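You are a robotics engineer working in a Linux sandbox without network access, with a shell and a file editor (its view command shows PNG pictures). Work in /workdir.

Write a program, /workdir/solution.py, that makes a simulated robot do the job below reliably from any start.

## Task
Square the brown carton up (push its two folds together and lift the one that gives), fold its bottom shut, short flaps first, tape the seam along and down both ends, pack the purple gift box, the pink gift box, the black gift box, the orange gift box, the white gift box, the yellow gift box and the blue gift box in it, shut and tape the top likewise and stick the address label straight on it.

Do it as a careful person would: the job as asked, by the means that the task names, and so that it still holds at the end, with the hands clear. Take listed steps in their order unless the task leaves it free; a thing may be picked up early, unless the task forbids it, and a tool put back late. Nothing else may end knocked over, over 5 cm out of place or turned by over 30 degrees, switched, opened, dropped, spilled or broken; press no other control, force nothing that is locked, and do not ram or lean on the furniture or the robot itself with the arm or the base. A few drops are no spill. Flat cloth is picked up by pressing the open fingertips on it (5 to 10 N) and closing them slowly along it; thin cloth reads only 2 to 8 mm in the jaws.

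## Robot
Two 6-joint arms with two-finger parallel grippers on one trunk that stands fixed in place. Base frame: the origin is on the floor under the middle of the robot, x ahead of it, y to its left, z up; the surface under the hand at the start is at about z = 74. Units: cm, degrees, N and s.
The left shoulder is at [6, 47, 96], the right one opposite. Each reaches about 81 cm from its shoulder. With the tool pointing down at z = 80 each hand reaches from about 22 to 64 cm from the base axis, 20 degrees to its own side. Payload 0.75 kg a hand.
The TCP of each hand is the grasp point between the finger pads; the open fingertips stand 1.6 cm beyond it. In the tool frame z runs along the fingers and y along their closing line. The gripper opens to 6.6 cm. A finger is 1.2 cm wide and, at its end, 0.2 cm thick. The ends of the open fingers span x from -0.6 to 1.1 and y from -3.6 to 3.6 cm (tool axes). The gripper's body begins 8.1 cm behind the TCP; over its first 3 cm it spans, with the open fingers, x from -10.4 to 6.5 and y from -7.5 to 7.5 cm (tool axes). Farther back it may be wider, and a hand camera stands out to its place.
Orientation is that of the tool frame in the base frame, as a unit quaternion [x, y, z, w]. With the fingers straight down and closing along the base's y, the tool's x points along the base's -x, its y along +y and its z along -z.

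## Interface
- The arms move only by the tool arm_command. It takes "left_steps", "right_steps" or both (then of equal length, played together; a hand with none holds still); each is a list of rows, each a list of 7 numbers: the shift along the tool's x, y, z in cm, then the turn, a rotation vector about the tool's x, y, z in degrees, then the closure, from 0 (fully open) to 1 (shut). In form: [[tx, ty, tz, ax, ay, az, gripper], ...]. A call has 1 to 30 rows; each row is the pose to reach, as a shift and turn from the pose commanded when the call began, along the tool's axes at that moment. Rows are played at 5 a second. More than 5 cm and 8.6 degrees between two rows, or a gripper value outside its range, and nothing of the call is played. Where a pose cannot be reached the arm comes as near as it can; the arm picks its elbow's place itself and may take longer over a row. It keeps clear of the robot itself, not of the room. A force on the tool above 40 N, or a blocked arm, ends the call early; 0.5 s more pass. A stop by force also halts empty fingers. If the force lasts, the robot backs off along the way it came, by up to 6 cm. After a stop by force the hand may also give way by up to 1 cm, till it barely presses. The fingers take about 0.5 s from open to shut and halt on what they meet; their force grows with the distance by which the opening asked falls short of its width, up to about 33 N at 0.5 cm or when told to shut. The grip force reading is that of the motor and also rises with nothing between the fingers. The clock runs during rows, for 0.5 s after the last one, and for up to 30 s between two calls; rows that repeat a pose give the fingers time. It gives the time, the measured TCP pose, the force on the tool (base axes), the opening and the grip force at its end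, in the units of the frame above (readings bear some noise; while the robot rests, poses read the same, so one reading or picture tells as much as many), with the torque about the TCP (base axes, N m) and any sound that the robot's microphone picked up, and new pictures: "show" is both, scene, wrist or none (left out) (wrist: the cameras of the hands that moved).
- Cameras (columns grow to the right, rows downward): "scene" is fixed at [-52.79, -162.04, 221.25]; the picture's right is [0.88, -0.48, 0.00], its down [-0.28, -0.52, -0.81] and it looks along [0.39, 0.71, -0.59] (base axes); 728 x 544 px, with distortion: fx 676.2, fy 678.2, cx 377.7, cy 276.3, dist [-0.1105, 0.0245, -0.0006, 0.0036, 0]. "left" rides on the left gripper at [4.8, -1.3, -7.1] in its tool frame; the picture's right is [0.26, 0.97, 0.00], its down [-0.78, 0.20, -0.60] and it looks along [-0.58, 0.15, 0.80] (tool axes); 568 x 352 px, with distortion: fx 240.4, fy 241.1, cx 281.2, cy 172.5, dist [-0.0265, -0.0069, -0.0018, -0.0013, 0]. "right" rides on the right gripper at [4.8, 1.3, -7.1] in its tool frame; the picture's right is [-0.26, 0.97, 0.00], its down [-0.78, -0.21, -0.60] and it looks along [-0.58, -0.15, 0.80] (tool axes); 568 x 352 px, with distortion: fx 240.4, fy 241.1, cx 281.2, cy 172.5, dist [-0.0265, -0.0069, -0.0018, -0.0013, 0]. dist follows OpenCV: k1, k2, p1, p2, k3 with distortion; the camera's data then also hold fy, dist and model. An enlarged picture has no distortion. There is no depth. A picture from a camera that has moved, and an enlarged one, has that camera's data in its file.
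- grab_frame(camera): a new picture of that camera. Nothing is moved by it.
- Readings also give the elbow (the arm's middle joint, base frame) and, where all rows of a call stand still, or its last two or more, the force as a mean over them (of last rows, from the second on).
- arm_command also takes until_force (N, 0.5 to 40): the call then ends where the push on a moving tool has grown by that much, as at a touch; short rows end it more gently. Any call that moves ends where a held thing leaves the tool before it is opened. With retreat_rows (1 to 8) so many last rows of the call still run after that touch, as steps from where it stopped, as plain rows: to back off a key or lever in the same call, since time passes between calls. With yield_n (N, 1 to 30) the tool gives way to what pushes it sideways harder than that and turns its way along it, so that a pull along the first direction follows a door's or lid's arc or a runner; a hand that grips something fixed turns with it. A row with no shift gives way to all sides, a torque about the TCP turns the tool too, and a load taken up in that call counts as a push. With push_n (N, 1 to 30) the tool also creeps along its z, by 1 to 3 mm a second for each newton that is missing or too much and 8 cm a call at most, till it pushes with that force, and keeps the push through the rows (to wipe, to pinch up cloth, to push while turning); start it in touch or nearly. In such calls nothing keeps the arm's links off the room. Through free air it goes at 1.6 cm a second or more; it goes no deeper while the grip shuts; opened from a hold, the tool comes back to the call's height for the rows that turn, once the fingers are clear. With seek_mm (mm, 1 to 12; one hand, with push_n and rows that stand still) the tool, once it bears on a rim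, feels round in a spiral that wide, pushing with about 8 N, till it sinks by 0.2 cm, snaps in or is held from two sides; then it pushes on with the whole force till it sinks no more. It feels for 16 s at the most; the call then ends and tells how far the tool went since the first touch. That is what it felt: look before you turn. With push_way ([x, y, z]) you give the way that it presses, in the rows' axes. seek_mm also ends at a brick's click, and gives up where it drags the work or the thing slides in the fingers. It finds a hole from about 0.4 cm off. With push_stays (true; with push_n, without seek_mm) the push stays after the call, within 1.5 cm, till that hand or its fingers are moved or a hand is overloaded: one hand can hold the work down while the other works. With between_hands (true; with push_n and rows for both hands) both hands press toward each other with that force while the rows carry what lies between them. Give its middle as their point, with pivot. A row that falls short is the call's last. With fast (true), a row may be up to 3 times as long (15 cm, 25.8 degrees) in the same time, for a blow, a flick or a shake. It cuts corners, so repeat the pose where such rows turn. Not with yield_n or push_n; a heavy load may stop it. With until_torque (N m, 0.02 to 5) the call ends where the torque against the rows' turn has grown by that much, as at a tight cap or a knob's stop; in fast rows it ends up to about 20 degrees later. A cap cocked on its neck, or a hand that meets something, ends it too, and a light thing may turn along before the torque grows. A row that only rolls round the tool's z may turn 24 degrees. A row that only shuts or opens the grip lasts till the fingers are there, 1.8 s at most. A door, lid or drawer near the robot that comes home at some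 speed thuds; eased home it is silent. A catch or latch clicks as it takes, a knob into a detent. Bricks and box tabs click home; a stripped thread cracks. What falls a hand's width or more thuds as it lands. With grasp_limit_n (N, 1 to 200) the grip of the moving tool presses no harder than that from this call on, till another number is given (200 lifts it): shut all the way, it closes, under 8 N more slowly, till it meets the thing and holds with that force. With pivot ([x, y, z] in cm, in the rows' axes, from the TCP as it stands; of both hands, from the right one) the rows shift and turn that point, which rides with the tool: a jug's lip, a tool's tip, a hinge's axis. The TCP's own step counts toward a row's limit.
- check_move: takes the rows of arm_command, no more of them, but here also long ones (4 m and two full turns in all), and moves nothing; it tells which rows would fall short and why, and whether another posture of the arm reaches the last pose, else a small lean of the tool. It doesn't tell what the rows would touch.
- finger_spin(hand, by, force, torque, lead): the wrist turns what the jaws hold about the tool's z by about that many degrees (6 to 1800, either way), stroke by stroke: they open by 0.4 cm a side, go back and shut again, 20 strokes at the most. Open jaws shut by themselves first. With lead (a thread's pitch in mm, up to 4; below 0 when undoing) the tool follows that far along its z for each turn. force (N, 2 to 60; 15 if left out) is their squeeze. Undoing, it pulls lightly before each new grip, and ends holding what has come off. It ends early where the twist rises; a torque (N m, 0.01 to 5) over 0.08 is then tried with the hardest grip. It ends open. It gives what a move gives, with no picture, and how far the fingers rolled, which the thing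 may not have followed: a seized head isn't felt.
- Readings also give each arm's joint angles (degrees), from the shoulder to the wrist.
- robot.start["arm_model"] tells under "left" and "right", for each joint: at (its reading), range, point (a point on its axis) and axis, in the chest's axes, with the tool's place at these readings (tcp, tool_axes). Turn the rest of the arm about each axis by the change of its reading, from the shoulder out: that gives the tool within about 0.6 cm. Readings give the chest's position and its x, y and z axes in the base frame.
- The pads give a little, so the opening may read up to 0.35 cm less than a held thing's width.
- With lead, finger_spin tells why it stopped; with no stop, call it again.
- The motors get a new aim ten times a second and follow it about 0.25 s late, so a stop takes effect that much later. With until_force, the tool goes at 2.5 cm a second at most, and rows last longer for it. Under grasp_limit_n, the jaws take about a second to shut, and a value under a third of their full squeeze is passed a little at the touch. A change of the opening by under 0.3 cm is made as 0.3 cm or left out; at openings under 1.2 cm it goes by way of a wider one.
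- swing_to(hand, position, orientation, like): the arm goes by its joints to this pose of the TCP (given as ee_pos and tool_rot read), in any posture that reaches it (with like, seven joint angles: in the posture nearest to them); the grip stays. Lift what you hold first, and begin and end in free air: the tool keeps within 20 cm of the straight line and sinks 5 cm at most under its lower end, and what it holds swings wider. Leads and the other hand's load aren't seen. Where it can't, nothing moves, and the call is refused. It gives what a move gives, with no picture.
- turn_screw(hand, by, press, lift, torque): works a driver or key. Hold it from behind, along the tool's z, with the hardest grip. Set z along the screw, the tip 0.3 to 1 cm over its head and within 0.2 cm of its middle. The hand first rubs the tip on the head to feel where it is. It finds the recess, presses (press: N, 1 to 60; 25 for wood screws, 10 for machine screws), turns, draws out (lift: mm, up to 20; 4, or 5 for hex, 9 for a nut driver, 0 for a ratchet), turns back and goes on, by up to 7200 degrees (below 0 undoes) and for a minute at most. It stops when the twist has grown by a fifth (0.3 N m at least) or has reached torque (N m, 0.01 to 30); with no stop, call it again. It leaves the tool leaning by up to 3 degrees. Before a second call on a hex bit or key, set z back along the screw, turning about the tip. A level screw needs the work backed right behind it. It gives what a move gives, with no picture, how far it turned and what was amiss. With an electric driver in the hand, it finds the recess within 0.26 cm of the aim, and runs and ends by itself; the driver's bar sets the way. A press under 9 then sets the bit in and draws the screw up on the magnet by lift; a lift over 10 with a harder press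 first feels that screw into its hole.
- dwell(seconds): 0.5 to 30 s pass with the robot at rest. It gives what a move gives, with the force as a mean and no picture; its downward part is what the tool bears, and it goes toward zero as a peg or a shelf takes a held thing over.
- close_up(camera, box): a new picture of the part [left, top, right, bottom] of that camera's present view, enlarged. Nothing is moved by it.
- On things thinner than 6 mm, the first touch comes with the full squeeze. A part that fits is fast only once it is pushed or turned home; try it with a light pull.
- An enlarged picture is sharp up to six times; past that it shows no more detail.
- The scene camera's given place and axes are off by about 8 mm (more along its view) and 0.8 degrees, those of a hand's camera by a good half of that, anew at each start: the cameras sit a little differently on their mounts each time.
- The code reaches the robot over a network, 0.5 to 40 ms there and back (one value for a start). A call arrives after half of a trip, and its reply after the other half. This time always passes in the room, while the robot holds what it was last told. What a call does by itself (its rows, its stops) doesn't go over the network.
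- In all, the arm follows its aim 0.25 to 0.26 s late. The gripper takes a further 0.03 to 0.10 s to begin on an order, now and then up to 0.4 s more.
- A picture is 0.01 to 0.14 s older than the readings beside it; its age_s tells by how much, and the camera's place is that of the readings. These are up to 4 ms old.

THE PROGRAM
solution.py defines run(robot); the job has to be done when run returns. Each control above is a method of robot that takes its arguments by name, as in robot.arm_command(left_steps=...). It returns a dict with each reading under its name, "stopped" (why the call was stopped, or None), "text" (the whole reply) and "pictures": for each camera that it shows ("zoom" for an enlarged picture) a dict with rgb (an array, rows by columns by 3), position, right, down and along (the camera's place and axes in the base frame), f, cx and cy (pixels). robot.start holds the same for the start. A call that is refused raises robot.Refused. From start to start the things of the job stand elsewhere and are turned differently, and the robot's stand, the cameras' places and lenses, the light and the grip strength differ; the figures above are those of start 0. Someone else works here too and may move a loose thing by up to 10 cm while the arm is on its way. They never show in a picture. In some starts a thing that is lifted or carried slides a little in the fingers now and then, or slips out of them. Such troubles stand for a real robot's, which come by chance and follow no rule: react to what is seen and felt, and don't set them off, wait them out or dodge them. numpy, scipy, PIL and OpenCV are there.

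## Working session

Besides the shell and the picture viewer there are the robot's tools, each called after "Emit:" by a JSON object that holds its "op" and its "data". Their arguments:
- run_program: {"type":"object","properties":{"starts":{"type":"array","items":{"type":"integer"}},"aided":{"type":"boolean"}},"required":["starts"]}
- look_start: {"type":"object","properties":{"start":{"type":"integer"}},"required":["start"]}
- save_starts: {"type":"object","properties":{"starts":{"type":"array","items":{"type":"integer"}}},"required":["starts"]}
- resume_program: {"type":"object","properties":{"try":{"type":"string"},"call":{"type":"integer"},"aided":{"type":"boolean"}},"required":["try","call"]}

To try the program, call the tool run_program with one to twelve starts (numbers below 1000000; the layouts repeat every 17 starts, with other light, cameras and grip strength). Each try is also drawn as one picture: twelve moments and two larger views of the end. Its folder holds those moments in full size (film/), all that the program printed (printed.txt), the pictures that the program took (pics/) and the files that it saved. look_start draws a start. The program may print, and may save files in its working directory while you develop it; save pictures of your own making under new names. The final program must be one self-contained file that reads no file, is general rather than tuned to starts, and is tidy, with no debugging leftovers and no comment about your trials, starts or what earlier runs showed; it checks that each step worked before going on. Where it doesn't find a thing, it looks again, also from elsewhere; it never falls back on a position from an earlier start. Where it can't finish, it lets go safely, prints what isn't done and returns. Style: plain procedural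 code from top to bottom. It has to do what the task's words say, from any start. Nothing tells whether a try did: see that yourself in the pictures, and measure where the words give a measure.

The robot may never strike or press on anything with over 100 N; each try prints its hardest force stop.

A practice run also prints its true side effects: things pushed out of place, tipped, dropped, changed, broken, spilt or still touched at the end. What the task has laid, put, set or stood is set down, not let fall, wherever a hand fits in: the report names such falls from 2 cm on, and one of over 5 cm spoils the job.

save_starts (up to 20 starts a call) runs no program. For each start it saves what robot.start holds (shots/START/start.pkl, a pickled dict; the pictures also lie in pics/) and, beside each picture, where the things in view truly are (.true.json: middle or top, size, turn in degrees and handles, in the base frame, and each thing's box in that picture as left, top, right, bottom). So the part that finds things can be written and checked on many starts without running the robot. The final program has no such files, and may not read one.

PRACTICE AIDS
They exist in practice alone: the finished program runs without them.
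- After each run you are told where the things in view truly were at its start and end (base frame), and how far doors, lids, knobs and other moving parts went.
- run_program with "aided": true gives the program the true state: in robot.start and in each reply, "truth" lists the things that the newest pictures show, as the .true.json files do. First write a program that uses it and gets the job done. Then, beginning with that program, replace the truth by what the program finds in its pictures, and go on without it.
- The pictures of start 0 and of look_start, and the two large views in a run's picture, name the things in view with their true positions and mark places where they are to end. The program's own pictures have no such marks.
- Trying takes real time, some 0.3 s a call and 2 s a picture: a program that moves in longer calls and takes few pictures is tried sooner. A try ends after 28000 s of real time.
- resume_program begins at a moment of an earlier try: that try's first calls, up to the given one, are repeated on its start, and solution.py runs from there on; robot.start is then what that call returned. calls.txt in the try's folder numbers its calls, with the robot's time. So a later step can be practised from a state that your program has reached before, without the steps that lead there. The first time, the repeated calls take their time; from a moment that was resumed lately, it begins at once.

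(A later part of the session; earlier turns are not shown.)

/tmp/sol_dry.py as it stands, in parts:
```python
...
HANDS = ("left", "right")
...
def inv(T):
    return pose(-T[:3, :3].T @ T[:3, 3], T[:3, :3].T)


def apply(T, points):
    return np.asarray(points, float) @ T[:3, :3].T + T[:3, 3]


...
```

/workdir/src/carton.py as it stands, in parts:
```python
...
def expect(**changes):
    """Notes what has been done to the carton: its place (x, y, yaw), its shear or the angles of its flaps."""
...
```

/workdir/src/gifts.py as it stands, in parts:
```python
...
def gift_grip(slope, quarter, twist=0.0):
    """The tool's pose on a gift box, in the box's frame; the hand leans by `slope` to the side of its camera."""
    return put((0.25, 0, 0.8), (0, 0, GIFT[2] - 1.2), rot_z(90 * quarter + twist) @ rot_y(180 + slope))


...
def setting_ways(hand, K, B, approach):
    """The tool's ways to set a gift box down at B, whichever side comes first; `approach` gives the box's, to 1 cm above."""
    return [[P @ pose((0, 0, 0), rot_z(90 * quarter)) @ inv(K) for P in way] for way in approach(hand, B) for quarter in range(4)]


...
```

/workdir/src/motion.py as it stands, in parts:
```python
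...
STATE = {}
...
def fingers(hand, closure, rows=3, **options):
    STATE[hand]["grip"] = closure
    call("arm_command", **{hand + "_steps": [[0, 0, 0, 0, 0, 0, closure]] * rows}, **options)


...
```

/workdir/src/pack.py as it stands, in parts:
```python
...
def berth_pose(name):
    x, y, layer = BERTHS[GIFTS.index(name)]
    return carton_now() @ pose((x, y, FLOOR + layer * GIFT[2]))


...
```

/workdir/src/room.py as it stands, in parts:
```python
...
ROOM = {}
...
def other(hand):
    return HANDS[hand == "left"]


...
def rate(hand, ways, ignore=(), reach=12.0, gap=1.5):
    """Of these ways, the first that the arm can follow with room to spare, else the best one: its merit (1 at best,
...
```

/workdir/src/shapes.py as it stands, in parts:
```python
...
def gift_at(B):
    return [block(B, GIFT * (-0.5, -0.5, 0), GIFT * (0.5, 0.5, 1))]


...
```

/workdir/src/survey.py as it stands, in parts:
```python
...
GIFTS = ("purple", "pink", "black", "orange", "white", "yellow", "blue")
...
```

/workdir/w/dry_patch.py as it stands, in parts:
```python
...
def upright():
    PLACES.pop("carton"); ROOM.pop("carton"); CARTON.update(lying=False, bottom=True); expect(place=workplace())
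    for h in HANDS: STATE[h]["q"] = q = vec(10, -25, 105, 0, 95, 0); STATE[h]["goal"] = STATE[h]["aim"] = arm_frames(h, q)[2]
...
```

View /workdir/w/m.png

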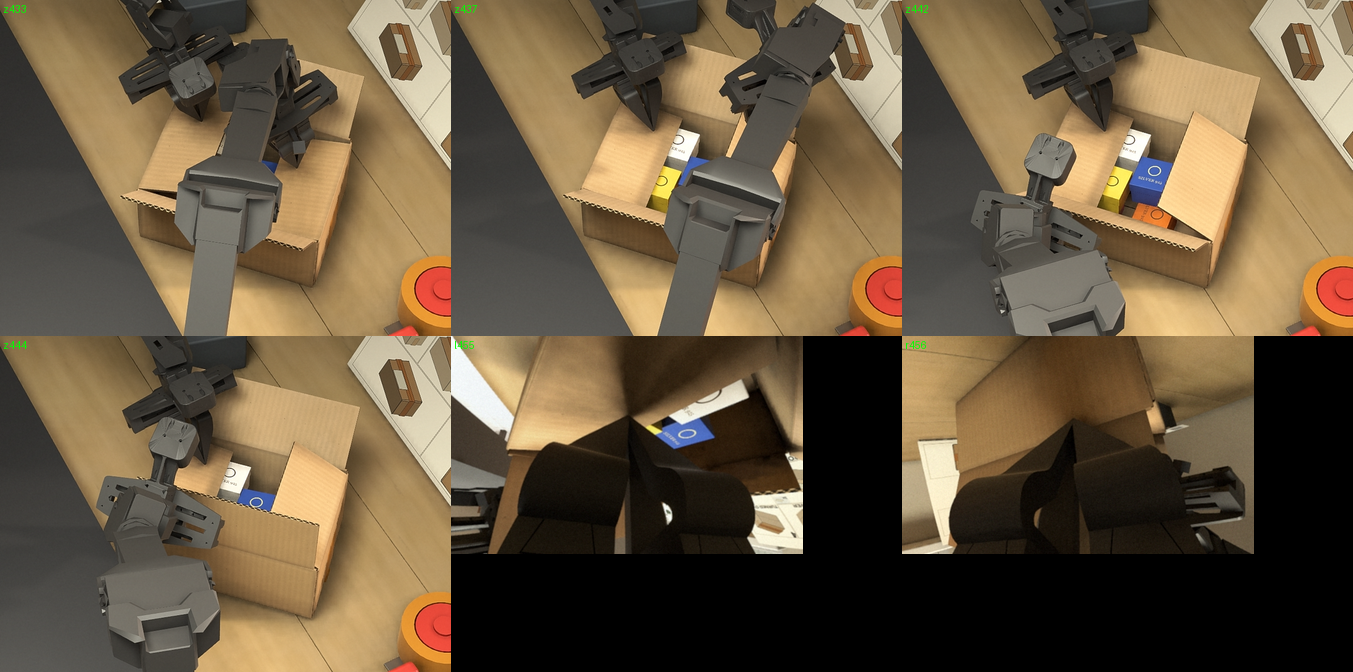

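```bash
cd /workdir; cat w/dry.py; cat mk.sh; cat src/setup.py
```

```text
"""Dry run of solution.py against an ideal robot: dry.py 'code' start..."""
import sys, os, pickle, glob, time, copy, numpy as np
sys.path.insert(0, "/workdir"); os.makedirs("/tmp/dry", exist_ok=True); os.chdir("/tmp/dry")
import solution as S
class R:
    class Refused(Exception): pass
    def __getattr__(s, name):
        def f(**k):
            r = dict(S.STATE["reply"]); r["stopped"] = None; r["text"] = ""; return r
        return f
S.joints = lambda h: S.STATE[h]["q"]
S.opening = lambda h: 5.0 if S.STATE[h]["grip"] == 1 and S.STATE.get("gift") else 6.6 * (1 - S.STATE[h]["grip"])
S.angles = S.snap = S.dzoom = S.look = S.zoom = S.show = S.checkpoint = S.truth = lambda *a, **k: None
S.find_again = lambda *a, **k: 0.0
S.held_gift = lambda h, K: K
_take, _set = S.take_gift, S.set_gift
def take(*a, **k): S.STATE["gift"] = True; return _take(*a, **k)
def set_(*a, **k):
    r = _set(*a, **k); S.STATE["gift"] = False; return r
S.take_gift, S.set_gift = take, set_
_choose = S.choose
def choose(hand, ways, *a, **k):
    m, n, way, q = S.rate(hand, ways, *a, **k)
    if m < S.DEV.get("tell", 0.5): print("   [%s %s merit %.2f #%s q %s]" % (sys._getframe(2).f_code.co_name, hand, m, n, None if q is None else q.round().astype(int)))
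    if m < -0.3: raise S.Trouble("the %s hand cannot get there" % hand)
    return way, q
S.choose = choose
if os.path.exists("/workdir/w/dry_patch.py"): exec(open("/workdir/w/dry_patch.py").read(), S.__dict__)
def layout(s):
    c = pickle.load(open("/workdir/w/lay/%d.pkl" % s, "rb"))
    S.STATE.clear(); S.STATE["robot"] = R(); st = pickle.load(open("/workdir/shots/%d/start.pkl" % s, "rb")); S.STATE["reply"] = st
    for h in S.HANDS:
        q = np.delete(st[h + "_joint angles"], 2); T = S.arm_frames(h, q)[2]
        S.STATE[h] = dict(offsets=np.zeros(6), grip=0.0, busy=False, load=None, held=np.zeros((0, 4)), slack=np.zeros(6), q=q, goal=T, aim=T)
    S.CARTON.update(lying=True, bottom=False, numbers=np.zeros(8)); S.ROOM.clear(); S.PLACES.clear(); S.mount_cameras(); S.furnish(); S.STATE["edge"] = c["edge"]; S.DEV["n"] = 0
    S.STATE["scene"] = S.view_of.__globals__["_view_of"](st["pictures"]["scene"])
    for n, p in c["places"].items(): S.note(n, p)
def from_ck(run, n):
    c = pickle.load(open(glob.glob("/workdir/runs/%03d_*/ck%d.pkl" % (run, n))[0], "rb")); S.DEV["start"] = str(s)
    S.ROOM.clear(); S.PLACES.clear(); S.resume(R(), run, n); S.furnish(); S.expect() if "near" in S.ROOM else None
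S.from_ck = from_ck
starts = [int(a) for a in sys.argv[2:]] or sorted(int(f.split("/")[-1][:-4]) for f in glob.glob("/workdir/w/lay/*.pkl"))
for s in starts:
    layout(s); t = time.process_time(); print("start", s, end=" ")
    try: exec(sys.argv[1], S.__dict__); print("ok", S.DEV["n"], "calls %.0fs" % (time.process_time() - t))
    except S.Trouble as e:
        import traceback; print("TROUBLE", e, [f.name for f in traceback.extract_tb(e.__traceback__)][2:])
#!/bin/bash
# usage: mk.sh files...   (dev build: final sources + dev helpers + the given files)
cd /workdir; cat $(cat parts.txt) src/dev.py "$@" > /workdir/solution.py && python3 -m py_compile /workdir/solution.py && wc -l /workdir/solution.py


# ---------------------------------------------------------------- setting the carton up

DIAGONAL = -50.0


def workplace():
    return vec(max(37.0, STATE["edge"] + 8.5), -3.0, DIAGONAL)


def anvil_way(F, along):
    """The left hand, half open, standing on the table behind the left fold."""
    T = F @ put(TIP, (-13.3, along, -0.2), tool_axes(lean(X, 27), -Y))
    return [shifted(T, 10 * UP), shifted(T, 2 * UP), T]


def pusher(F, along, flip, x, z, slope=12.0):
    """The open right hand with the inside of its rear finger's tip at this place of the carton's cross-section."""
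    return F @ put((0.25, 3.3 * flip, 1.6), (x, along, z), tool_axes(lean(-X, slope), flip * X))


def pusher_way(F, along, flip, first=2.0, push=3.2):
    """The right hand comes down beside the right fold, and carries it on an arc from this angle of the wall to past upright."""
    fold = lambda angle: vec(10.6 + 17 * np.cos(np.radians(angle)), 0.3 + 17 * np.sin(np.radians(angle)))
    x, z = fold(first) + (2.8, -0.2)
    way = [pusher(F, along, flip, x, z + rise, np.interp(first, (20, 120), (12, 45))) for rise in (8 if first < 8 else 4, 2, 0)]
    for angle in np.linspace(first, 100, 24):
        x, z = fold(angle) + unit((-13.4, 0.3) - fold(angle)) * np.interp(angle, (2, 30, 60, 120), (push, 0.8 * push, 1.6, 1.2))
        way.append(pusher(F, along, flip, x, z, np.interp(angle, (20, 120), (12, 45))))
    return way


def fold_places(F, ignore):
    """Where along the folds the hands have the most room, and how much."""
    options = []
    for along in (0, -2, 2, -4, 4):
        left = rate("left", [anvil_way(F, np.clip(along, -3, 3))], ignore)
        right = rate("right", [pusher_way(F, along, flip) for flip in (1, -1)], ignore)
        options.append((min(left[0], right[0]) - 0.05 * abs(along), along))
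    return max(options)


def drag_ways(hand, F, G):
    """A shut hand bears on the flat carton with the back of a finger, and takes it from F to G."""
    ways = []
    for way_in in (SIDE[hand] * X, Y, unit(Y + SIDE[hand] * X)):
        for flip in (1, -1):
            T = put(TIP, (7 - 11 * SIDE[hand], 0, -0.1), tool_axes(lean(way_in, 25), flip * way_in))
            ways.append([shifted(F @ T, 6 * UP)] + [blend(F, G, t) @ T for t in (0, 0.5, 1)] + [shifted(G @ T, 6 * UP)])
    return ways


def squaring_place():
    """The nearest place for the flat carton where it can be squared and stood up."""
    now, fixed, best = PLACES["carton"], ("carton", "table", *GIFTS, *HANDS), (-99, None)
    rim = [(x, y, z) for x in range(-12, 30, 2) for y in (-13.3, -6.5, 0, 6.5, 13.3) for z in (1, 5)]
    places = [vec(*(now[:2] + shift[:2] + 8.5 * (heading(now[2]) - heading(yaw))[:2]), yaw) for shift in disc(7.5, 1.5) for yaw in (now[2], -82, -90)]
    for place in sorted(places, key=lambda place: np.linalg.norm((place - now) / (1, 1, 4))):
        G, cost = flat_pose(*place), 0.2 * far_off(place) + 0.03 * np.linalg.norm((place - now) / (1, 1, 4))
        merit = min(ruler(blocks_but(fixed))(np.column_stack([apply(G, rim), np.zeros(len(rim))])).min() / 2, 0.8)
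        if merit - cost > best[0]:
            merit = min(merit, fold_places(G, fixed)[0])
        if merit - cost > best[0]:
            merit = min(merit, rate("left", standing_ways(carton_pose(*place), workplace()), fixed)[0])
        best = max(best, (merit - cost, place), key=lambda item: item[0])
    return best[1]


def make_room(place):
    """Moves the gift boxes that lie where the hands or the carton will have to be, or that the carton would hide."""
    F, G, W = flat_pose(*PLACES["carton"]), flat_pose(*place), flat_pose(*workplace())
    busy = [block(G, (-22, -6.5, 0), (35, 6.5, 9)), block(W, (-14.5, -11, 0), (14.5, 11, 9)), block(W @ pose((0, 0, 0), rot_z(-40)), (-14.5, -11, 0), (14.5, 11, 9))]
    if far_off(place):
        busy += [block(blend(F, G, t), (-12, -13.5, 0), (29, 13.5, 9)) for t in (0.5, 1)]
    busy.append(block(np.eye(4), (40, -20, TABLE), (80, 16, TABLE + 9)))
    for name in sorted(GIFTS, key=lambda name: -np.hypot(*(PLACES[name] - PLACES["carton"])[:2])):
        if ruler(busy)(vec(*PLACES[name][:2], TABLE + 2, 3.3)[None]).min() < 0:
            move_aside(name, busy)


def far_off(place):
    return np.hypot(*(place - PLACES["carton"])[:2]) > 1.4 or abs(place[2] - PLACES["carton"][2]) > 4


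def find_flat():
    F = flat_pose(*PLACES["carton"])
    find_again("left", "carton", [peek(hand, apply(F, (x, 0, 1)), tilt=10) for hand, x in zip(HANDS, (-8, 25))] + [zoom(apply(F, (8, 0, 0)), 24)])


def lay_ready():
    """Slides the flat carton to where there is room to square it."""
    find_flat()
    place = squaring_place()
    for attempt in range(3):
        make_room(place)
        if not far_off(place):
            return
        for hand in HANDS:
            fingers(hand, 1.0)
        F, G = flat_pose(*PLACES["carton"]), flat_pose(*place)
        left, right = set_out_both({hand: drag_ways(hand, F, G) for hand in HANDS}, ("carton", "table"))
        move(left[1:], right[1:], cm=1.0)
        note("carton", place)
        find_flat()


def break_folds(F, along, flip, height, firm):
    """Pushes the flat carton's folds together with this force and lifts the right one a little.
    Gives the rest of the hand's way; None if no fold gave."""
    beside = pusher_way(F, along, flip)[2]
    land("right", shifted(beside, -1.3 * UP))
    rise = np.clip(at("right")[2, 3] - beside[2, 3] + height, -0.7, 0.7)
    move(right=shifted(beside, rise * UP), cm=0.5)
    for push in np.arange(2.0, 5.0, 0.4):
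        way = [shifted(T, rise * UP) for T in pusher_way(F, along, flip, push=push)]
        if not move(right=way[3], cm=0.7) or np.hypot(*STATE["reply"]["right_wrist_force"][:2]) > firm:
            break
    pressed = lag("right") @ F[:3, 0]
    if move(right=way[4:12]) and lag("right") @ F[:3, 0] < pressed + 0.3:
        return way[12:]
    move(right=way[10:1:-1])
    move(right=way[0])
    return None


def press_over(F, way):
    """Carries the right fold on till the walls lean as far as they go, and keeps them so till the creases have yielded."""
    move(right=way)
    for _ in range(5):
        if lag("right")[2] < 0.7:
            move(right=shifted(goal("right"), F[:3, :3] @ (-0.3, 0, -1.0)), cm=0.7)
    call("dwell", seconds=15)
    move(right=[shifted(way[-1], F[:3, :3] @ shift) for shift in ((0, 0, 0), (4, 0, 2), (9, 0, 6), (12, 0, 10))], cm=1.5)


def square():
    """Pushes the carton's two folds together till the right one rises, and so far over that it springs back to square."""
    expect(place=PLACES.pop("carton"), shear=88.0)
    del ROOM["carton"]
    for attempt in range(5):
        F, angle, ignore = flat_pose(*CARTON["numbers"][:3]), max(2.0, 90 - angle_of("shear")), (*SHELL, "table")
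        fingers("left", 0.5)
        fingers("right", 0.0)
        along = fold_places(F, (*ignore, *HANDS))[1]
        left = set_out("left", [anvil_way(F, np.clip(along, -3, 3))], (*ignore, "right"), gap=1.0)
        flip = max((1, -1), key=lambda flip: rate("right", [pusher_way(F, along, flip, angle)], (*ignore, "left"), gap=1.0)[0])
        way = set_out("right", [pusher_way(F, along, flip, angle)], (*ignore, "left"), gap=1.0)
        move(left[1], way[1])
        land("left", left[2])
        if angle < 8:
            way = break_folds(F, along, flip, 0.7 - 0.12 * attempt, 26 + 1.5 * attempt)
        else:
            move(right=way[2:4], cm=0.7)
            way = way[4:]
        if way:
            press_over(F, way)
        move(left=[shifted(goal("left"), F[:3, :3] @ shift) for shift in ((-1.5, 0, 2), (-6, 0, 16))])
        expect(place=(*apply(F, (5, 0, 0))[:2], CARTON["numbers"][2]), shear=0.0)
        inspect(7.0, [dict(CARTON, numbers=numbers) for numbers in varied(CARTON["numbers"], 3, (20, 40, 88))], shear=(-20, 88))
        if abs(angle_of("shear")) < 9:
            return
    raise Trouble("the carton would not stay square")


def standing_way(C, S, flip, slant):
    """The left hand takes the upper long flap of the lying carton C and swings it up till it stands at S."""
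    G = pose((-4.5, HALF[1], 11.2), tool_axes(rot_y(-slant) @ -UP, flip * Y))
    first = C @ pose(G[:3, 3], rot_x(-12) @ G[:3, :3])
    last = S @ pose(G[:3, 3], rot_x(-11) @ G[:3, :3])
    back = shifted(first, -6 * (C @ G)[:3, 2])
    way = [shifted(back, 6 * UP), back, first]
    for t in np.linspace(0, 1, 7):
        T, tilts = blend(first, last, t), np.radians(89 * t + vec(0, 4, 8))
        way.append(pose((*T[:2, 3], TABLE + 2 + (17.2 * np.cos(tilts) + (11.5 + S[2, 3] - TABLE) * np.sin(tilts)).max()), T[:3, :3]))
    return way + [shifted(S @ G, -0.3 * UP)]


def standing_ways(C, place):
    return [standing_way(C, upright_pose(*place), flip, slant) for slant in (25, 40, 55, 10) for flip in (1, -1)]


def stand_up():
    """Stands the lying carton up at the workplace, with the flaps that face the robot on top."""
    for attempt in range(4):
        fingers("left", 0.0)
        stand_aside("right", upright_pose(*workplace())[None, :3, 3])
        way = set_out("left", standing_ways(carton_now(), workplace()), SHELL)
        move(left=way[1])
        move(left=way[2], cm=1.5)
        fingers("left", 1.0, 6, grasp_limit_n=200)
        move(left=way[3:], cm=1.5, degrees=4)
        fingers("left", 0.5)
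        move(left=shifted(goal("left"), 7 * UP - 4 * goal("left")[:3, 2]))
        before = dict(CARTON)
        CARTON["lying"] = False
        expect(place=workplace())
        inspect(4.0, [before])
        if not CARTON["lying"]:
            return set_straight()
    raise Trouble("could not stand the carton up")


def set_straight():
    """Takes the standing carton by its near long flap, and draws it to the workplace if it is off."""
    for attempt in range(3):
        off = CARTON["numbers"][:3] - workplace()
        if np.hypot(*off[:2]) < 2.0 and abs(off[2]) < 6:
            return
        C, S = carton_now(), upright_pose(*workplace())
        grips = [hinge_of("near")[0] @ pose((0, 0, 0), rot_x(-angle_of("near"))) @ pose((0, 0, 6.8), tool_axes(lean(X, slant), flip * Y))
                 for slant in (0, 20, -20, 35, -35) for flip in (1, -1)]
        fingers("right", 0.3)
        stand_aside("left", S[None, :3, 3])
        way = set_out("right", [[C @ G @ pose((0, 0, -6))] + [blend(C, S, t) @ G for t in (0, 0.33, 0.66, 1)] for G in grips], SHELL)
        move(right=way[1], cm=1.5)
        fingers("right", 1.0, 5, grasp_limit_n=200)
        move(right=way[2:], cm=1.0, degrees=3)
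        fingers("right", 0.5)
        move(right=goal("right") @ pose((0, 0, -7)))
        expect(place=workplace())
        inspect(4.0)


def tipping_way(hand, C, L, flip, swing_):
    """A shut hand presses the back of a finger on an end wall, and rolls the carton from C onto its far wall, at L."""
    way_in = SIDE[hand] * X
    hold = lambda gap: put((0.25, flip * 0.2, 1.6), vec(0, -5.3, 0.3) - way_in * (HALF[0] + 0.3 + gap),
                           rot_x(swing_) @ tool_axes(lean(way_in, 28), flip * way_in))
    way = [shifted(C @ hold(3), 4 * UP), C @ hold(2), C @ hold(-0.8)]
    for t in np.linspace(0, 1, 10):
        B = blend(C, pose(L[:3, 3], L[:3, :3] @ rot_x(90)), t) @ pose((0, 0, 0), rot_x(-90 * t))
        low = apply(B, [(0, y, z) for y in (-8.9, 8.9) for z in (-13.7, 5.2)])[:, 2].min()
        way.append(shifted(B, (TABLE + 1.5 - low) * UP) @ hold(-0.8))
    return way + [L @ hold(-0.8), L @ hold(2), shifted(L @ hold(3), 8 * UP)]


def tip_over():
    """Rolls the carton between both hands from its open top onto its side, with that top toward the robot."""
    place = vec(workplace()[0] + 4, -3, -90)
    for attempt in range(4):
        C, L = carton_now(), flat_pose(*place, TABLE + HALF[1] + BOARD) @ pose((0, 0, 0), rot_x(-90))
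        for hand in HANDS:
            fingers(hand, 1.0)
        left, right = set_out_both({hand: [tipping_way(hand, C, L, flip, swing_) for swing_ in (60, 50) for flip in (1, -1)] for hand in HANDS}, SHELL)
        move(left[1], right[1], hold=2)
        move(left[2], right[2], cm=1.0)
        move(left[3:-3], right[3:-3], cm=2.0, degrees=4)
        move(left[-3:-1], right[-3:-1], cm=1.0)
        move(left[-1], right[-1])
        before = dict(CARTON)
        CARTON.update(lying=True, bottom=True, taped=False)
        expect(place=place, shear=0, **dict.fromkeys(FLAPS, 0))
        inspect(4.0, [before])
        if CARTON["lying"]:
            return
    raise Trouble("could not turn the carton over")
```

```bash
cd /workdir; cat w/dry_patch.py; cat src/vision.py | sed -n 1,250p
```

```text
def fit_carton(views, reach, unsure): return CARTON["numbers"], 1.0
_both = set_out_both
def set_out_both(ways, ignore=(), reach=12.0, gap=1.5):
    try: out = _both(ways, ignore, reach, gap)
    except Trouble:
        print([[round(rate(h, [w], (*ignore, other(h)), reach, gap)[0], 1) for w in ways[h]] for h in HANDS]); raise
    if DEV.get("tell", 0.5) > 0.9: print("   pair", [(next(i for i, w in enumerate(ways[h]) if w is o), round(rate(h, [o], (*ignore, other(h)), reach, gap)[0], 1)) for h, o in zip(HANDS, out)])
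    return out
_aside = move_aside
def move_aside(name, busy): _aside(name, busy); print("(%s->%s)" % (name, PLACES[name][:2]), end=" ")
def lag(hand, point=None): return vec(0, 0, 0.4)
_route = route
def why(hand, q, ignore=()):
    names = [n for n, s in ROOM.items() if n not in ignore for _ in s] + ["arm"]
    g = gauge(hand, ignore)(q)
    return [(names[i], round(float(g[i]), 1)) for i in np.argsort(g)[:3]]
def route(hand, first, last):
    try: return _route(hand, first, last)
    except Trouble:
        print("\n  route", hand, first.round(), why(hand, first), last.round(), why(hand, last), "other", joints(other(hand)).round()); raise
def trace(hand, way, ignore=(), every=2):
    for q, m in arm_postures(hand, way[0]):
        print(" posture")
        for k, T in enumerate(way):
            q, m = posture(hand, T, q)
            if k % every == 0 or k == len(way) - 1: print("  ", k, q.round().astype(int), round(m), why(hand, q, ignore)[:2])
_sq = squaring_place
def squaring_place():
    p = _sq()
    if far_off(p): print("[slide %s->%s]" % (PLACES["carton"].round(), p.round()), end=" ")
    return p
def held_gun(droops): carry_gun(vec(DEV.get("droop", 145), 1, 1.2, 0, 0)); return True
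_open = opening
def opening(h): return 2.2 if h == "right" and STATE[h]["grip"] == 1 and sys._getframe(1).f_code.co_name == "take_gun" else _open(h)
import sys
def is_taped(): return True
def roller_lag(): return vec(0, 0, 1.7)
def glance(h): pass
_insp = inspect
def inspect(*a, **k):
    import io, contextlib
    with contextlib.redirect_stdout(io.StringIO()): return _insp(*a, **k)
def upright():
    PLACES.pop("carton"); ROOM.pop("carton"); CARTON.update(lying=False, bottom=True); expect(place=workplace())
    for h in HANDS: STATE[h]["q"] = q = vec(10, -25, 105, 0, 95, 0); STATE[h]["goal"] = STATE[h]["aim"] = arm_frames(h, q)[2]
def brief(hand, way, ignore=()):
    out = []
    for postures, margin in follow(hand, way):
        if margin < -20: continue
        k = int(np.argmin([why(hand, q, ignore)[0][1] for q in postures]))
        out.append((round(margin), why(hand, postures[k], ignore)[0], "%d/%d" % (k, len(postures))))
    return max(out, default=None, key=lambda o: min(o[0] / 12, o[1][1] / 0.8))
state = lambda *a: None

def held_label(style): peek("right", at("left")[:3, 3], 0, 25, distance=24); print("[label %s]" % (style,), end=" "); return label_grip(*style)
def label_lies(): return True
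def everything(first=0):
    GUN["home"] = PLACES["gun"]
    for step in STEPS[first:]: globals()[step]()


# ---------------------------------------------------------------- pictures and solids

MOUNT = {}


def view_of(picture, hand=None):
    """A picture with its camera, and how far off the arms are in each part of it."""
    view = dict(rgb=picture["rgb"], tone=np.sqrt(cv2.GaussianBlur(picture["rgb"].astype(np.float32), (0, 0), 0.7)), hand=hand,
                given=pose(picture["position"], np.column_stack([picture["right"], picture["down"], picture["along"]])),
                focal=vec(picture["f"], picture.get("fy", picture["f"])), centre=vec(picture["cx"], picture["cy"]),
                dist=np.asarray(picture.get("dist", np.zeros(5)), float), motors=hand and motor_angles(hand))
    view["eye"] = eye_of(view)
    balls = np.vstack([arm_balls(side, joints(side)) for side in HANDS])
    centres, grid = balls[:, :3] - view["eye"][:3, 3], np.indices(view["rgb"][::4, ::4].shape[:2])[::-1]
    ranges = np.linalg.norm(centres, axis=1)
    ahead = rays(view, grid.reshape(2, -1).T * 4 + 1.5) @ centres.T
    hit = (ahead > 0) & (ranges ** 2 - ahead ** 2 < balls[:, 3] ** 2) & (ranges > balls[:, 3] + 2.5)
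    view["arms"] = np.where(hit, ahead, 999).min(1).reshape(grid.shape[1:])
    return view


def eye_of(view):
    """Where the camera of this view truly was, as far as is known."""
    hand = view["hand"]
    if hand is None:
        return MOUNT["scene"] @ view["given"]
    return arm_frames(hand, view["motors"] + STATE[hand]["offsets"])[2] @ MOUNT[hand]


def mount_cameras():
    MOUNT["scene"] = np.eye(4)
    for hand in HANDS:
        s = SIDE[hand]
        MOUNT[hand] = pose((4.8, -1.3 * s, -7.1), tool_axes((-0.576, 0.153 * s, 0.803), (-0.776, 0.205 * s, -0.596)))


def project(view, points):
    local = apply(inv(view["eye"]), np.atleast_2d(points))
    x, y = np.clip(local[:, :2] / np.maximum(local[:, 2:], 0.1), -1.7, 1.7).T
    k1, k2, p1, p2, k3 = view["dist"]
    r2 = x * x + y * y
    gain = 1 + r2 * (k1 + r2 * (k2 + r2 * k3))
    bent = np.column_stack([x * gain + 2 * p1 * x * y + p2 * (r2 + 2 * x * x), y * gain + p1 * (r2 + 2 * y * y) + 2 * p2 * x * y])
    return bent * view["focal"] + view["centre"]


def rays(view, pixels):
    matrix = np.array([[view["focal"][0], 0, view["centre"][0]], [0, view["focal"][1], view["centre"][1]], [0, 0, 1]])
    flat = cv2.undistortPoints(np.asarray(pixels, float).reshape(-1, 1, 2), matrix, view["dist"])[:, 0]
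    lines = np.column_stack([flat, np.ones(len(flat))]) @ view["eye"][:3, :3].T
    return lines / np.linalg.norm(lines, axis=1)[:, None]


def sight(view, points):
    """The pixels of these points, and which of them lie in the picture and clear of the arms."""
    pixels, offsets = project(view, points), np.atleast_2d(points) - view["eye"][:3, 3]
    size = vec(*view["rgb"].shape[1::-1])
    inside = (pixels > 3).all(1) & (pixels < size - 4).all(1) & (offsets @ view["eye"][:3, 2] > 1)
    pixels = pixels * inside[:, None]
    return pixels, inside & (np.linalg.norm(offsets, axis=1) < view["arms"][pixels[:, 1].astype(int) // 4, pixels[:, 0].astype(int) // 4])


def sample(image, pixels):
    grid = pixels.reshape(-1, pixels.shape[-2], 2).astype(np.float32)
    values = cv2.remap(image, grid[..., 0], grid[..., 1], cv2.INTER_LINEAR, borderMode=cv2.BORDER_REPLICATE)
    return values.reshape(pixels.shape[:-1] + image.shape[2:])


def faces_of(solid):
    """Outward normals and offsets: the sides, then the lower and the upper face."""
    low, high = solid
    cap = np.cross(low[1] - low[0], low[2] - low[1])
    normals = np.vstack([np.cross(np.roll(low, -1, 0) - low, high - low), -cap, cap])
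    normals /= np.linalg.norm(normals, axis=1)[:, None]
    return normals, (normals * np.vstack([low, low[0], high[0]])).sum(1)


def hidden(points, eye, solids, skin=0.06):
    """Which points lie behind these solids."""
    out = np.zeros(len(points), bool)
    for solid in solids:
        normals, offsets = faces_of(solid)
        start, rate = normals @ eye - offsets + skin, (points - eye) @ normals.T
        cross = -start / np.where(np.abs(rate) < 1e-9, 1e-9, rate)
        enter = np.where(rate < 0, cross, 0).max(1)
        out |= np.maximum(enter, 0) < np.where(rate >= 0, cross, 1).min(1).clip(max=1)
    return out


def edge_marks(solids, view, spacing, others=()):
    """Marks along the edges that show: the two corners (counted through all solids) that each lies between, and how far along."""
    eye, marks, first = view["eye"][:3, 3], [], 0
    for solid in solids:
        normals, offsets = faces_of(solid)
        seen, k = normals @ eye > offsets, solid.shape[1]
        for i in range(k):
            j = (i + 1) % k
            for a, b, shows in ((i, j, seen[i] or seen[k]), (k + i, k + j, seen[i] or seen[k + 1]),
                                (j, k + j, seen[i] != seen[j] if k > 8 else seen[i] or seen[j])):
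                if shows:
                    marks.append((first + a, first + b))
        first += 2 * k
    corners, pairs = corners_of(solids), np.array(marks)
    lengths = np.linalg.norm(project(view, corners[pairs[:, 0]]) - project(view, corners[pairs[:, 1]]), axis=1)
    counts = np.clip(np.round(lengths / spacing), lengths > spacing / 4, 40).astype(int)
    pairs, shares = np.repeat(pairs, counts, 0), np.concatenate([(np.arange(n) + 0.5) / max(n, 1) for n in counts])
    points = marked(corners, (pairs, shares))
    keep = ~hidden(points, eye, list(solids) + list(others))
    return pairs[keep], shares[keep]


def corners_of(solids):
    return np.concatenate([solid.reshape(-1, 3) for solid in solids])


def marked(corners, marks, further=0.0):
    pairs, shares = marks
    return corners[pairs[:, 0]] + (shares[:, None] + further) * (corners[pairs[:, 1]] - corners[pairs[:, 0]])


def edge_profiles(view, corners, marks, reach):
    """For each mark its pixel, the edge's normal there, and the colour contrast at steps along that normal."""
    pixels = project(view, marked(corners, marks))
    along = project(view, marked(corners, marks, 0.01)) - pixels
    along /= np.maximum(np.linalg.norm(along, axis=1), 1e-9)[:, None]
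    normals, steps = along[:, ::-1] * (1, -1), np.arange(-reach - 1, reach + 1.01, 0.5)
    lines = pixels[:, None] + normals[:, None] * steps[None, :, None]
    tones = sum(sample(view["tone"], lines + along[:, None] * k) for k in (-1.5, 0, 1.5)) / 3
    return pixels, normals, steps[1:-1], np.linalg.norm(tones[:, 2:] - tones[:, :-2], axis=2)


def match_edges(view, corners, marks, reach):
    """For each mark the nearest strong edge in the picture: a pixel on it, its normal and how much it counts."""
    pixels, normals, steps, contrast = edge_profiles(view, corners, marks, reach)
    peaks = (contrast[:, 1:-1] >= contrast[:, 2:]) & (contrast[:, 1:-1] >= contrast[:, :-2])
    merit = peaks * np.sqrt(contrast[:, 1:-1]) * np.exp(-0.7 * (steps[1:-1] / reach) ** 2)
    best, rows = merit.argmax(1) + 1, np.arange(len(pixels))
    before, peak, after = (contrast[rows, best + k] for k in (-1, 0, 1))
    shift = steps[best] + np.clip(0.25 * (before - after) / np.minimum(before - 2 * peak + after, -1e-6), -0.5, 0.5)
    return pixels + normals * shift[:, None], normals, np.clip((peak - 0.12) / 0.4, 0, 1) * (merit.max(1) > 0)


def improve(misses, x, start, spread, trust, widths):
    """One robust step of least squares from x, with `start` and `spread` as what is known beforehand.
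    Returns the new numbers, their standard errors and the misses that are left."""
    miss = misses(x)
    slopes = np.column_stack([(misses(x + 0.01 * step) - miss) / 0.01 for step in np.diag(spread)])
    change = np.zeros(len(x))
    for width in widths:
        weights = trust / (1 + ((miss + slopes @ change) / width) ** 2) ** 2 / 4
        stiffness = slopes.T @ (slopes * weights[:, None]) + np.eye(len(x))
        change = -np.linalg.solve(stiffness, slopes.T @ (weights * miss) + (x - start) / spread)
    return x + change * spread, np.sqrt(np.diag(np.linalg.inv(stiffness))) * spread, miss + slopes @ change


def fit_edges(views, model, start, spread, reaches=(8, 5, 3, 2), spacing=7, others=(), ties=list):
    """Moves the numbers of a model till its edges lie on those in the views. `model` gives the solids, and may move the
    views' cameras; `ties` gives further misses. Returns the numbers, their standard errors and the share of the marks that found an edge."""
    x, spread = np.array(start, float), np.asarray(spread, float)
    eyes = [view["eye"] for view in views]
    for reach in reaches:
        solids, found = model(x), []
        corners = corners_of(solids)
        for view, eye in zip(views, eyes):
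            placed = dict(view, eye=eye)
            marks = edge_marks(solids, placed, spacing, others)
            seen = sight(placed, marked(corners, marks))[1]
            if seen.any():
                marks = marks[0][seen], marks[1][seen]
                found.append((view, marks, *match_edges(placed, corners, marks, reach)))
        if not found:
            return x, spread, 0.0

        def misses(numbers):
            moved = corners_of(model(numbers))
            return np.concatenate([((project(view, marked(moved, marks)) - pixels) * normals).sum(1)
                                   for view, marks, pixels, normals, _ in found] + [ties()])

        trust = np.concatenate([item[4] for item in found] + [np.ones(len(ties()))])
        widths = np.geomspace(max(reach, 3 * np.median(np.abs(misses(x)))), max(0.7, reach / 5), 7)
        x, errors, left = improve(misses, x, start, spread, trust, widths)
        model(x)
        eyes = [view["eye"] for view in views]
    return x, errors, np.mean((np.abs(left) < 1.2) & (trust > 0.3))


def edge_maps(tone, slack):
    """How strong an edge there is within `slack` pixels, from 0 to 255, for each of eight directions across it."""
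    dx, dy = (cv2.Sobel(cv2.GaussianBlur(tone, (0, 0), 0.6), -1, *order) / 8 for order in ((1, 0), (0, 1)))
    xx, xy, yy = (np.einsum("ijk,ijk->ij", a, b) for a, b in ((dx, dx), (dx, dy), (dy, dy)))
    across = [np.sqrt(np.abs(xx * c * c + 2 * xy * c * s + yy * s * s))
              for c, s, _ in (heading(22.5 * k).tolist() for k in range(8))]
    clear = (np.maximum(across[k] - 1.5 * across[k - 4] - 0.03, 0) for k in range(8))
    kernel = cv2.getStructuringElement(cv2.MORPH_ELLIPSE, (2 * slack + 1,) * 2)
    return np.array([cv2.GaussianBlur(cv2.dilate((255 * c / (c + 0.15)).astype(np.uint8), kernel), (0, 0), 0.5 * slack + 0.3) for c in clear])


def sectors_of(along):
    return np.round(np.arctan2(along[:, 0], -along[:, 1]) / np.pi * 8).astype(int) % 8


def scale_at(view, point):
    """Pixels to a centimetre at this point."""
    return view["focal"][0] / max(5.0, (point - view["eye"][:3, 3]) @ view["eye"][:3, 2])


def edge_scores(view, maps, solids, moves, spacing, others):
    """For each of these shifts of the solids, the summed strength of the picture's edges at theirs; and the number of marks."""
    corners = corners_of(solids)
    marks = edge_marks(solids, view, spacing, others)
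    points = marked(corners, marks)
    sectors = sectors_of(project(view, marked(corners, marks, 0.01)) - project(view, points))
    pixels, seen = sight(view, (points + moves[:, None]).reshape(-1, 3))
    columns, rows = np.round(pixels).astype(int).T
    strengths = maps[np.tile(sectors, len(moves)), rows, columns] / 255
    return ((strengths - 0.2) * seen).reshape(len(moves), -1).sum(1), len(points)


def disc(reach, step):
    line = np.arange(-np.floor(reach / step), np.floor(reach / step) + 1) * step
    return np.array([(x, y, 0) for x in line for y in line if np.hypot(x, y) <= reach])


def search(views, model, guesses, reach, step=0.4, others=()):
    """Tries each guess at the model's numbers, shifted over the table within reach. Gives the best numbers and their score."""
    moves, shapes, sums, counts = disc(reach, step), [model(*guess) for guess in guesses], 0.0, 1.0
    for view in views:
        pixels = step * scale_at(view, shapes[0][0][1, 0])
        maps = edge_maps(view["tone"], int(round(pixels / 2)))
        scores = [edge_scores(view, maps, solids, moves, max(5.0, 2 * pixels), others) for solids in shapes]
        sums, counts = sums + np.array([score for score, _ in scores]), counts + np.array([[count] for _, count in scores])
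    k, m = np.unravel_index(np.argmax(sums / counts), sums.shape)
    return vec(*(guesses[k][:2] + moves[m, :2]), *guesses[k][2:]), (sums / counts)[k, m]


def varied(numbers, index, changes):
    return [numbers + change * np.eye(len(numbers))[index] for change in changes]


def nudge(numbers):
    """The pose of a shift and a rotation vector."""
    return pose(numbers[:3], from_rotvec(numbers[3:6]))


def flat_pose(x, y, yaw, z=TABLE):
    return pose((x, y, z), rot_z(yaw))
```

```bash
cd /workdir; ./mk.sh; cat > /tmp/berth.py <<'EOF'
upright()
for g in GIFTS: ROOM.pop(g)
STATE["gift"] = False
for place in ((37,-3,-50),(35.3,-2,-52),(39,-3,-48)):
  expect(place=place, near=-42, far=-42)
  for sh in (0, -0.8, -1.4):
    print("\n", place, sh, end=": ")
    base = ((-4.6, 3.2, 0), (-4.6, -3.2, 0), (2.0, 3.2, 0), (2.0, -3.2, 0), (-5.2, 3.2, 1), (-5.2, -3.2, 1), (0.4, 0.0, 1))
    BERTHS = [(x + sh, y, l) for x, y, l in base]
    for name in GIFTS:
        out = []
        for hand in HANDS:
            fingers(hand, 0.2)
            ms = []
            for slope in (0, -15, 15):
                K = inv(gift_grip(slope, 0))
                STATE[hand]["held"] = np.array([(*apply(K, (x, y, z)), 1.2) for x in (-1.5, 1.5) for y in (-1.5, 1.5) for z in (1.1, 2.7)])
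                ms.append(rate(hand, setting_ways(hand, K, berth_pose(name), ways_in), [other(hand)], reach=8, gap=0.8)[0])
            STATE[hand]["held"] = np.zeros((0, 4))
            out.append("/".join("%.1f" % m for m in ms))
        print(" | ".join(out), end=" ;; ")
        ROOM[name] = gift_at(berth_pose(name))
    for g in GIFTS: ROOM.pop(g)
EOF
time OMP_NUM_THREADS=1 python3 -u w/dry.py "$(cat /tmp/berth.py)" 2
```

```text
2330 /workdir/solution.py
start 2 
 (37, -3, -50) 0: -0.3/-0.7/-0.4 | 1.0/0.0/-0.6 ;; -0.3/-0.8/0.2 | -0.3/-0.3/0.0 ;; -0.2/0.3/-0.0 | 1.0/0.4/-0.6 ;; 0.3/0.3/-1.0 | 0.0/0.4/0.2 ;; -0.4/-0.1/1.0 | 0.4/1.0/0.6 ;; -0.4/0.2/0.6 | 0.2/0.8/0.5 ;; 0.2/0.5/-0.4 | 0.5/0.5/0.1 ;; 
 (37, -3, -50) -0.8: -0.6/-1.8/-0.4 | 0.2/-1.0/0.2 ;; -0.6/-1.8/0.1 | -0.6/-1.0/-0.6 ;; -0.0/0.3/-0.0 | 1.0/0.9/-0.9 ;; 0.3/0.4/-1.0 | 0.0/0.7/0.9 ;; -0.8/-0.1/0.7 | -0.4/1.0/1.0 ;; -0.7/0.2/0.5 | -0.4/0.8/0.8 ;; 0.3/0.5/-0.4 | 0.5/0.5/0.1 ;; 
 (37, -3, -50) -1.4: -1.4/-2.6/-0.4 | -0.6/-1.7/0.5 ;; -1.4/-2.6/-0.2 | -1.2/-1.7/-0.6 ;; -0.0/0.4/-0.0 | 1.0/1.0/-0.9 ;; 0.4/0.5/-1.0 | 0.0/0.8/1.0 ;; -0.6/-0.1/1.0 | -0.3/1.0/1.0 ;; -0.6/0.2/0.4 | -0.3/0.8/0.8 ;; 0.2/0.5/-0.4 | 0.5/0.5/0.1 ;; 
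 (35.3, -2, -52) 0: -0.3/-0.8/-0.4 | 1.0/0.2/-0.6 ;; -0.3/-0.8/0.2 | -0.3/-0.1/0.2 ;; -0.0/0.5/-0.1 | 1.0/0.4/-0.4 ;; 0.4/0.5/-0.9 | 0.0/0.4/0.1 ;; -0.4/-0.2/1.0 | 0.6/1.0/0.6 ;; -0.4/0.1/0.6 | 0.3/0.8/0.5 ;; 0.2/0.5/-0.4 | 0.6/0.6/0.1 ;; 
 (35.3, -2, -52) -0.8: -0.6/-0.9/-0.4 | 0.4/-0.8/0.0 ;; -0.6/-0.9/0.0 | -0.6/-0.8/-0.6 ;; 0.0/0.5/-0.1 | 0.9/0.9/-0.9 ;; 0.4/0.5/-0.9 | 0.0/0.9/0.7 ;; -0.8/-0.2/1.0 | -0.2/1.0/1.0 ;; -0.7/0.1/0.5 | -0.2/0.8/0.8 ;; 0.2/0.5/-0.4 | 0.6/0.6/0.1 ;; 
 (35.3, -2, -52) -1.4: -1.4/-0.9/-0.4 | -0.4/-1.5/0.5 ;; -1.4/-0.9/-0.2 | -1.2/-1.5/-0.6 ;; 0.0/0.5/-0.1 | 0.9/1.0/-0.9 ;; 0.4/0.8/-0.9 | 0.0/0.9/1.0 ;; -0.6/-0.2/1.0 | -0.2/1.0/1.0 ;; -0.6/0.1/0.5 | -0.2/0.8/0.8 ;; 0.2/0.5/-0.2 | 0.6/0.6/0.1 ;; 
 (39, -3, -48) 0: -0.3/-0.8/-0.4 | 1.0/-0.2/-0.5 ;; -0.3/-0.8/0.2 | -0.3/-0.4/-0.2 ;; -0.2/0.1/0.0 | 1.0/0.5/-0.9 ;; 0.1/0.2/-1.1 | 0.0/0.2/0.3 ;; -0.4/-0.0/0.6 | 0.2/1.0/0.6 ;; -0.4/0.2/0.6 | 0.0/0.8/0.5 ;; 0.0/0.5/-0.4 | 0.5/0.5/0.0 ;; 
 (39, -3, -48) -0.8: -0.6/-1.8/-0.4 | -0.0/-1.2/0.3 ;; -0.6/-1.8/0.1 | -0.6/-1.2/-0.6 ;; -0.2/0.3/0.0 | 1.0/1.0/-0.9 ;; 0.3/0.3/-1.1 | 0.0/0.3/1.0 ;; -0.8/-0.0/0.7 | -0.5/1.0/1.0 ;; -0.7/0.3/0.0 | -0.5/0.8/0.8 ;; 0.2/0.5/-0.4 | 0.5/0.5/0.0 ;; 
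 (39, -3, -48) -1.4: -1.4/-2.6/-0.4 | -0.8/-1.9/0.7 ;; -1.4/-2.6/-0.2 | -1.2/-1.9/-0.6 ;; -0.0/0.3/0.0 | 1.0/1.0/-0.9 ;; 0.3/0.3/-1.0 | 0.0/0.4/1.0 ;; -0.6/0.0/-0.1 | -0.4/1.0/1.0 ;; -0.6/0.3/-0.1 | -0.4/0.8/0.8 ;; 0.2/0.5/-0.4 | 0.5/0.5/0.0 ;; ok 126 calls 73s
real	1m14.483s
user	1m13.078s
sys	0m0.250s
```

```bash
cd /workdir; for s in 1 2 9 3 11; do echo start $s; grep -a -A16 "== 7" runs/103_start$s/printed.txt | grep -a "inspect\|stopped\|==" | cut -c1-130 | head -6; done
```

```text
start 1
== 7 stand_up t=418 CHECKPOINT 246
inspect [ 36.6  -3.3 -50.8  -2.9 -44.1 -41.5   0.5   0.2] [np.float64(0.7)]
inspect [ 36.1  -3.5 -51.6  -3.  -45.3 -42.2   0.8   0.3] [np.float64(0.65)]
== 8 pack_all t=691 CHECKPOINT 413
== 9 fold_top_flaps t=773 CHECKPOINT 437
start 2
== 7 stand_up t=440 CHECKPOINT 274
inspect [ 36.8  -3.3 -50.8  -2.4 -45.2 -43.4   0.5  -0.6] [np.float64(0.73)]
inspect [ 35.   -1.7 -51.   -2.7 -45.1 -44.4   0.1  -2.4] [np.float64(0.72)]
== 8 pack_all t=679 CHECKPOINT 426
stopped: stopped in row 24 (left hand): the force on the tool passed its limit at 45 N (the readings are from after the stop); the
== 9 fold_top_flaps t=762 CHECKPOINT 453
start 9
== 7 stand_up t=444 CHECKPOINT 273
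inspect [ 37.   -3.4 -50.6  -2.3 -44.8 -45.5  -1.4   0.8] [np.float64(0.75)]
inspect [ 36.4  -2.9 -49.7  -2.4 -44.6 -44.7  -1.4   0.7] [np.float64(0.77)]
== 8 pack_all t=684 CHECKPOINT 422
== 9 fold_top_flaps t=767 CHECKPOINT 447
start 3
== 7 stand_up t=424 CHECKPOINT 262
inspect [ 37.2  -2.7 -50.7  -2.6 -43.2 -39.7  -0.8  -0.7] [np.float64(0.69)]
start 11
== 7 stand_up t=423 CHECKPOINT 250
inspect [ 36.6  -2.9 -50.3  -2.4 -46.1 -43.4  -0.9  -1.1] [np.float64(0.79)]
stopped: stopped in row 4 (right hand): the held thing left the tool; the commanded pose is now the measured one
383 swing_to stopped stopped (right hand): the held thing left the tool; the commanded pose is now the measured one
stopped: stopped (right hand): the held thing left the tool; the commanded pose is now the measured one
```

```bash
cd /workdir; cat w/lg.py; python3 w/lg.py 103_start2 285 426 | awk '{print}' | cut -c1-150 | head -70
```

```text
import pickle,sys,numpy as np
sys.path.insert(0,'/workdir'); import solution as S
np.set_printoptions(precision=1,suppress=True,linewidth=200)
d,a,b=sys.argv[1],int(sys.argv[2]),int(sys.argv[3])
L={}
for h,q,aim,act,sl,F,T,n,load in pickle.load(open('/workdir/runs/%s/log.pkl'%d,'rb')):
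    P=S.apply(S.arm_frames(h,act)[2],S.TIP); L.setdefault(n,[]).append('%s %s lag %s F %s q %s'%(h[0],P,P-S.apply(S.arm_frames(h,q)[2],S.TIP),np.round(F).astype(int),q.round().astype(int)))
for line in open('/workdir/runs/%s/calls.txt'%d):
    w=line.split()
    if w and w[0].isdigit() and a<=int(w[0])<=b: print(w[0],w[1],w[3][:5],' '.join(w[4:])[:80],' | '.join(L.get(int(w[0]),[])).replace('  ',' '))
285 465.8 grab_  
286 465.9 close  
287 468.5 arm_c  
288 469.9 swing  
289 472.4 arm_c  
290 474.3 swing  
291 474.3 grab_  
292 476.2 arm_c  l [39.4 48.2 76. ] lag [-0.1 0.  0.1] F [1 0 3] q [ -2 21 123  0 36  0]
293 478.9 arm_c  
294 480.0 arm_c  l [39.5 48.2 82.8] lag [-0.  0. -0.1] F [ 0 0 -4] q [ -2 10 121  0 48  0]
295 480.0 grab_  
296 482.9 swing  
297 484.5 swing  
298 485.3 swing  
299 485.3 grab_  
300 489.4 arm_c  l [36.2 2.3 76.9] lag [ 0.  0. -0.2] F [ 7 -9 -2] q [56 46 71 0 58 6]
301 490.5 arm_c  l [36.3 2.2 76.6] lag [ 0.2 -0.1 0.8] F [-4 6 12] q [56 48 71 -1 57 6]
302 491.8 arm_c  
303 492.8 arm_c  l [36.1 2.2 78.9] lag [-0. -0.1 -0.3] F [ 0 0 -4] q [56 44 70 0 61 6]
304 494.9 arm_c  l [36.2 -2.9 96. ] lag [-0.2 -0. -0.2] F [ 5 -8 1] q [59 28 70 -1 56 9]
305 494.9 grab_  
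306 496.3 arm_c  
307 497.1 swing  
308 499.7 arm_c  
309 501.9 swing  
310 503.0 swing  
311 504.1 swing  
312 504.1 grab_  
313 506.0 arm_c  l [32.2 37. 75.9] lag [ 0.1 -0.1 -0. ] F [2 1 3] q [ 9 15 138 30 31 63]
314 508.7 arm_c  
315 510.3 arm_c  l [32. 37.1 82.7] lag [-0.1 -0. -0.3] F [ 0 -1 -6] q [ 9  2 135 22 45 74]
316 510.3 grab_  
317 512.6 swing  
318 514.3 swing  
319 514.3 grab_  
320 518.4 arm_c  l [30.9 -1.2 77.7] lag [ 0.1 0. -0. ] F [ 7 -12 -2] q [62 57 50 3 81 10]
321 519.5 arm_c  l [30.8 -1.5 77.3] lag [ 0.1 -0.3 0.9] F [ 2 -2 8] q [62 58 50 3 79 10]
322 520.8 arm_c  
323 521.8 arm_c  l [30.9 -1.2 79.8] lag [ 0.1 -0. -0.1] F [ 0 1 -4] q [62 55 49 3 83 10]
324 524.0 arm_c  l [35.7 -2.3 96.3] lag [-0.2 -0. -0.3] F [ 7 -12  2] q [58 36 53 2 77 6]
325 524.0 grab_  
326 525.4 arm_c  
327 526.2 swing  
328 528.4 arm_c  
329 530.0 swing  
330 531.6 swing  
331 531.6 grab_  
332 533.5 arm_c  l [51.5 50.5 76.1] lag [-0.1 0.  0.2] F [1 0 2] q [ 2 36 95 -20 49 99]
333 536.2 arm_c  
334 537.3 arm_c  l [51.5 50.4 82.8] lag [-0.1 -0. -0.1] F [-1 0 -5] q [ 2 28 93 -18 58 95]
335 537.3 grab_  
336 541.1 swing  
337 542.4 swing  
338 542.4 grab_  
339 547.0 arm_c  l [40.3 -2.1 77.7] lag [ 0.1 0.2 -0.4] F [ 8 -13 -3] q [ 60 59 46 -16 71 105]
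340 548.2 arm_c  l [40.2 -2.6 76.9] lag [-0. -0.  0.2] F [-5 10 3] q [ 61 60 45 -16 70 106]
341 549.5 arm_c  
342 550.4 arm_c  l [40.1 -2.8 80. ] lag [-0.1 -0.2 -0.2] F [ 1 -1 -3] q [ 61 58 44 -16 74 105]
343 552.5 arm_c  l [35.8 -2.3 96.8] lag [-0.3 -0. -0.1] F [ 4 -9 1] q [ 65 26 73 -22 56 116]
344 552.5 grab_  
345 554.0 arm_c  
346 554.7 swing  
347 556.8 arm_c  
348 558.3 swing  
349 560.4 swing  
350 560.4 grab_  
351 562.3 arm_c  l [27.9 49.1 75.8] lag [ 0.  0.1 -0.1] F [2 1 3] q [ -6  8 148  0 24 13]
352 565.0 arm_c  
353 566.6 arm_c  l [27.9 49.2 82.7] lag [ 0.  0.1 -0.2] F [ 0 1 -7] q [ -6 -8 145  0 43 13]
354 566.6 grab_  
```

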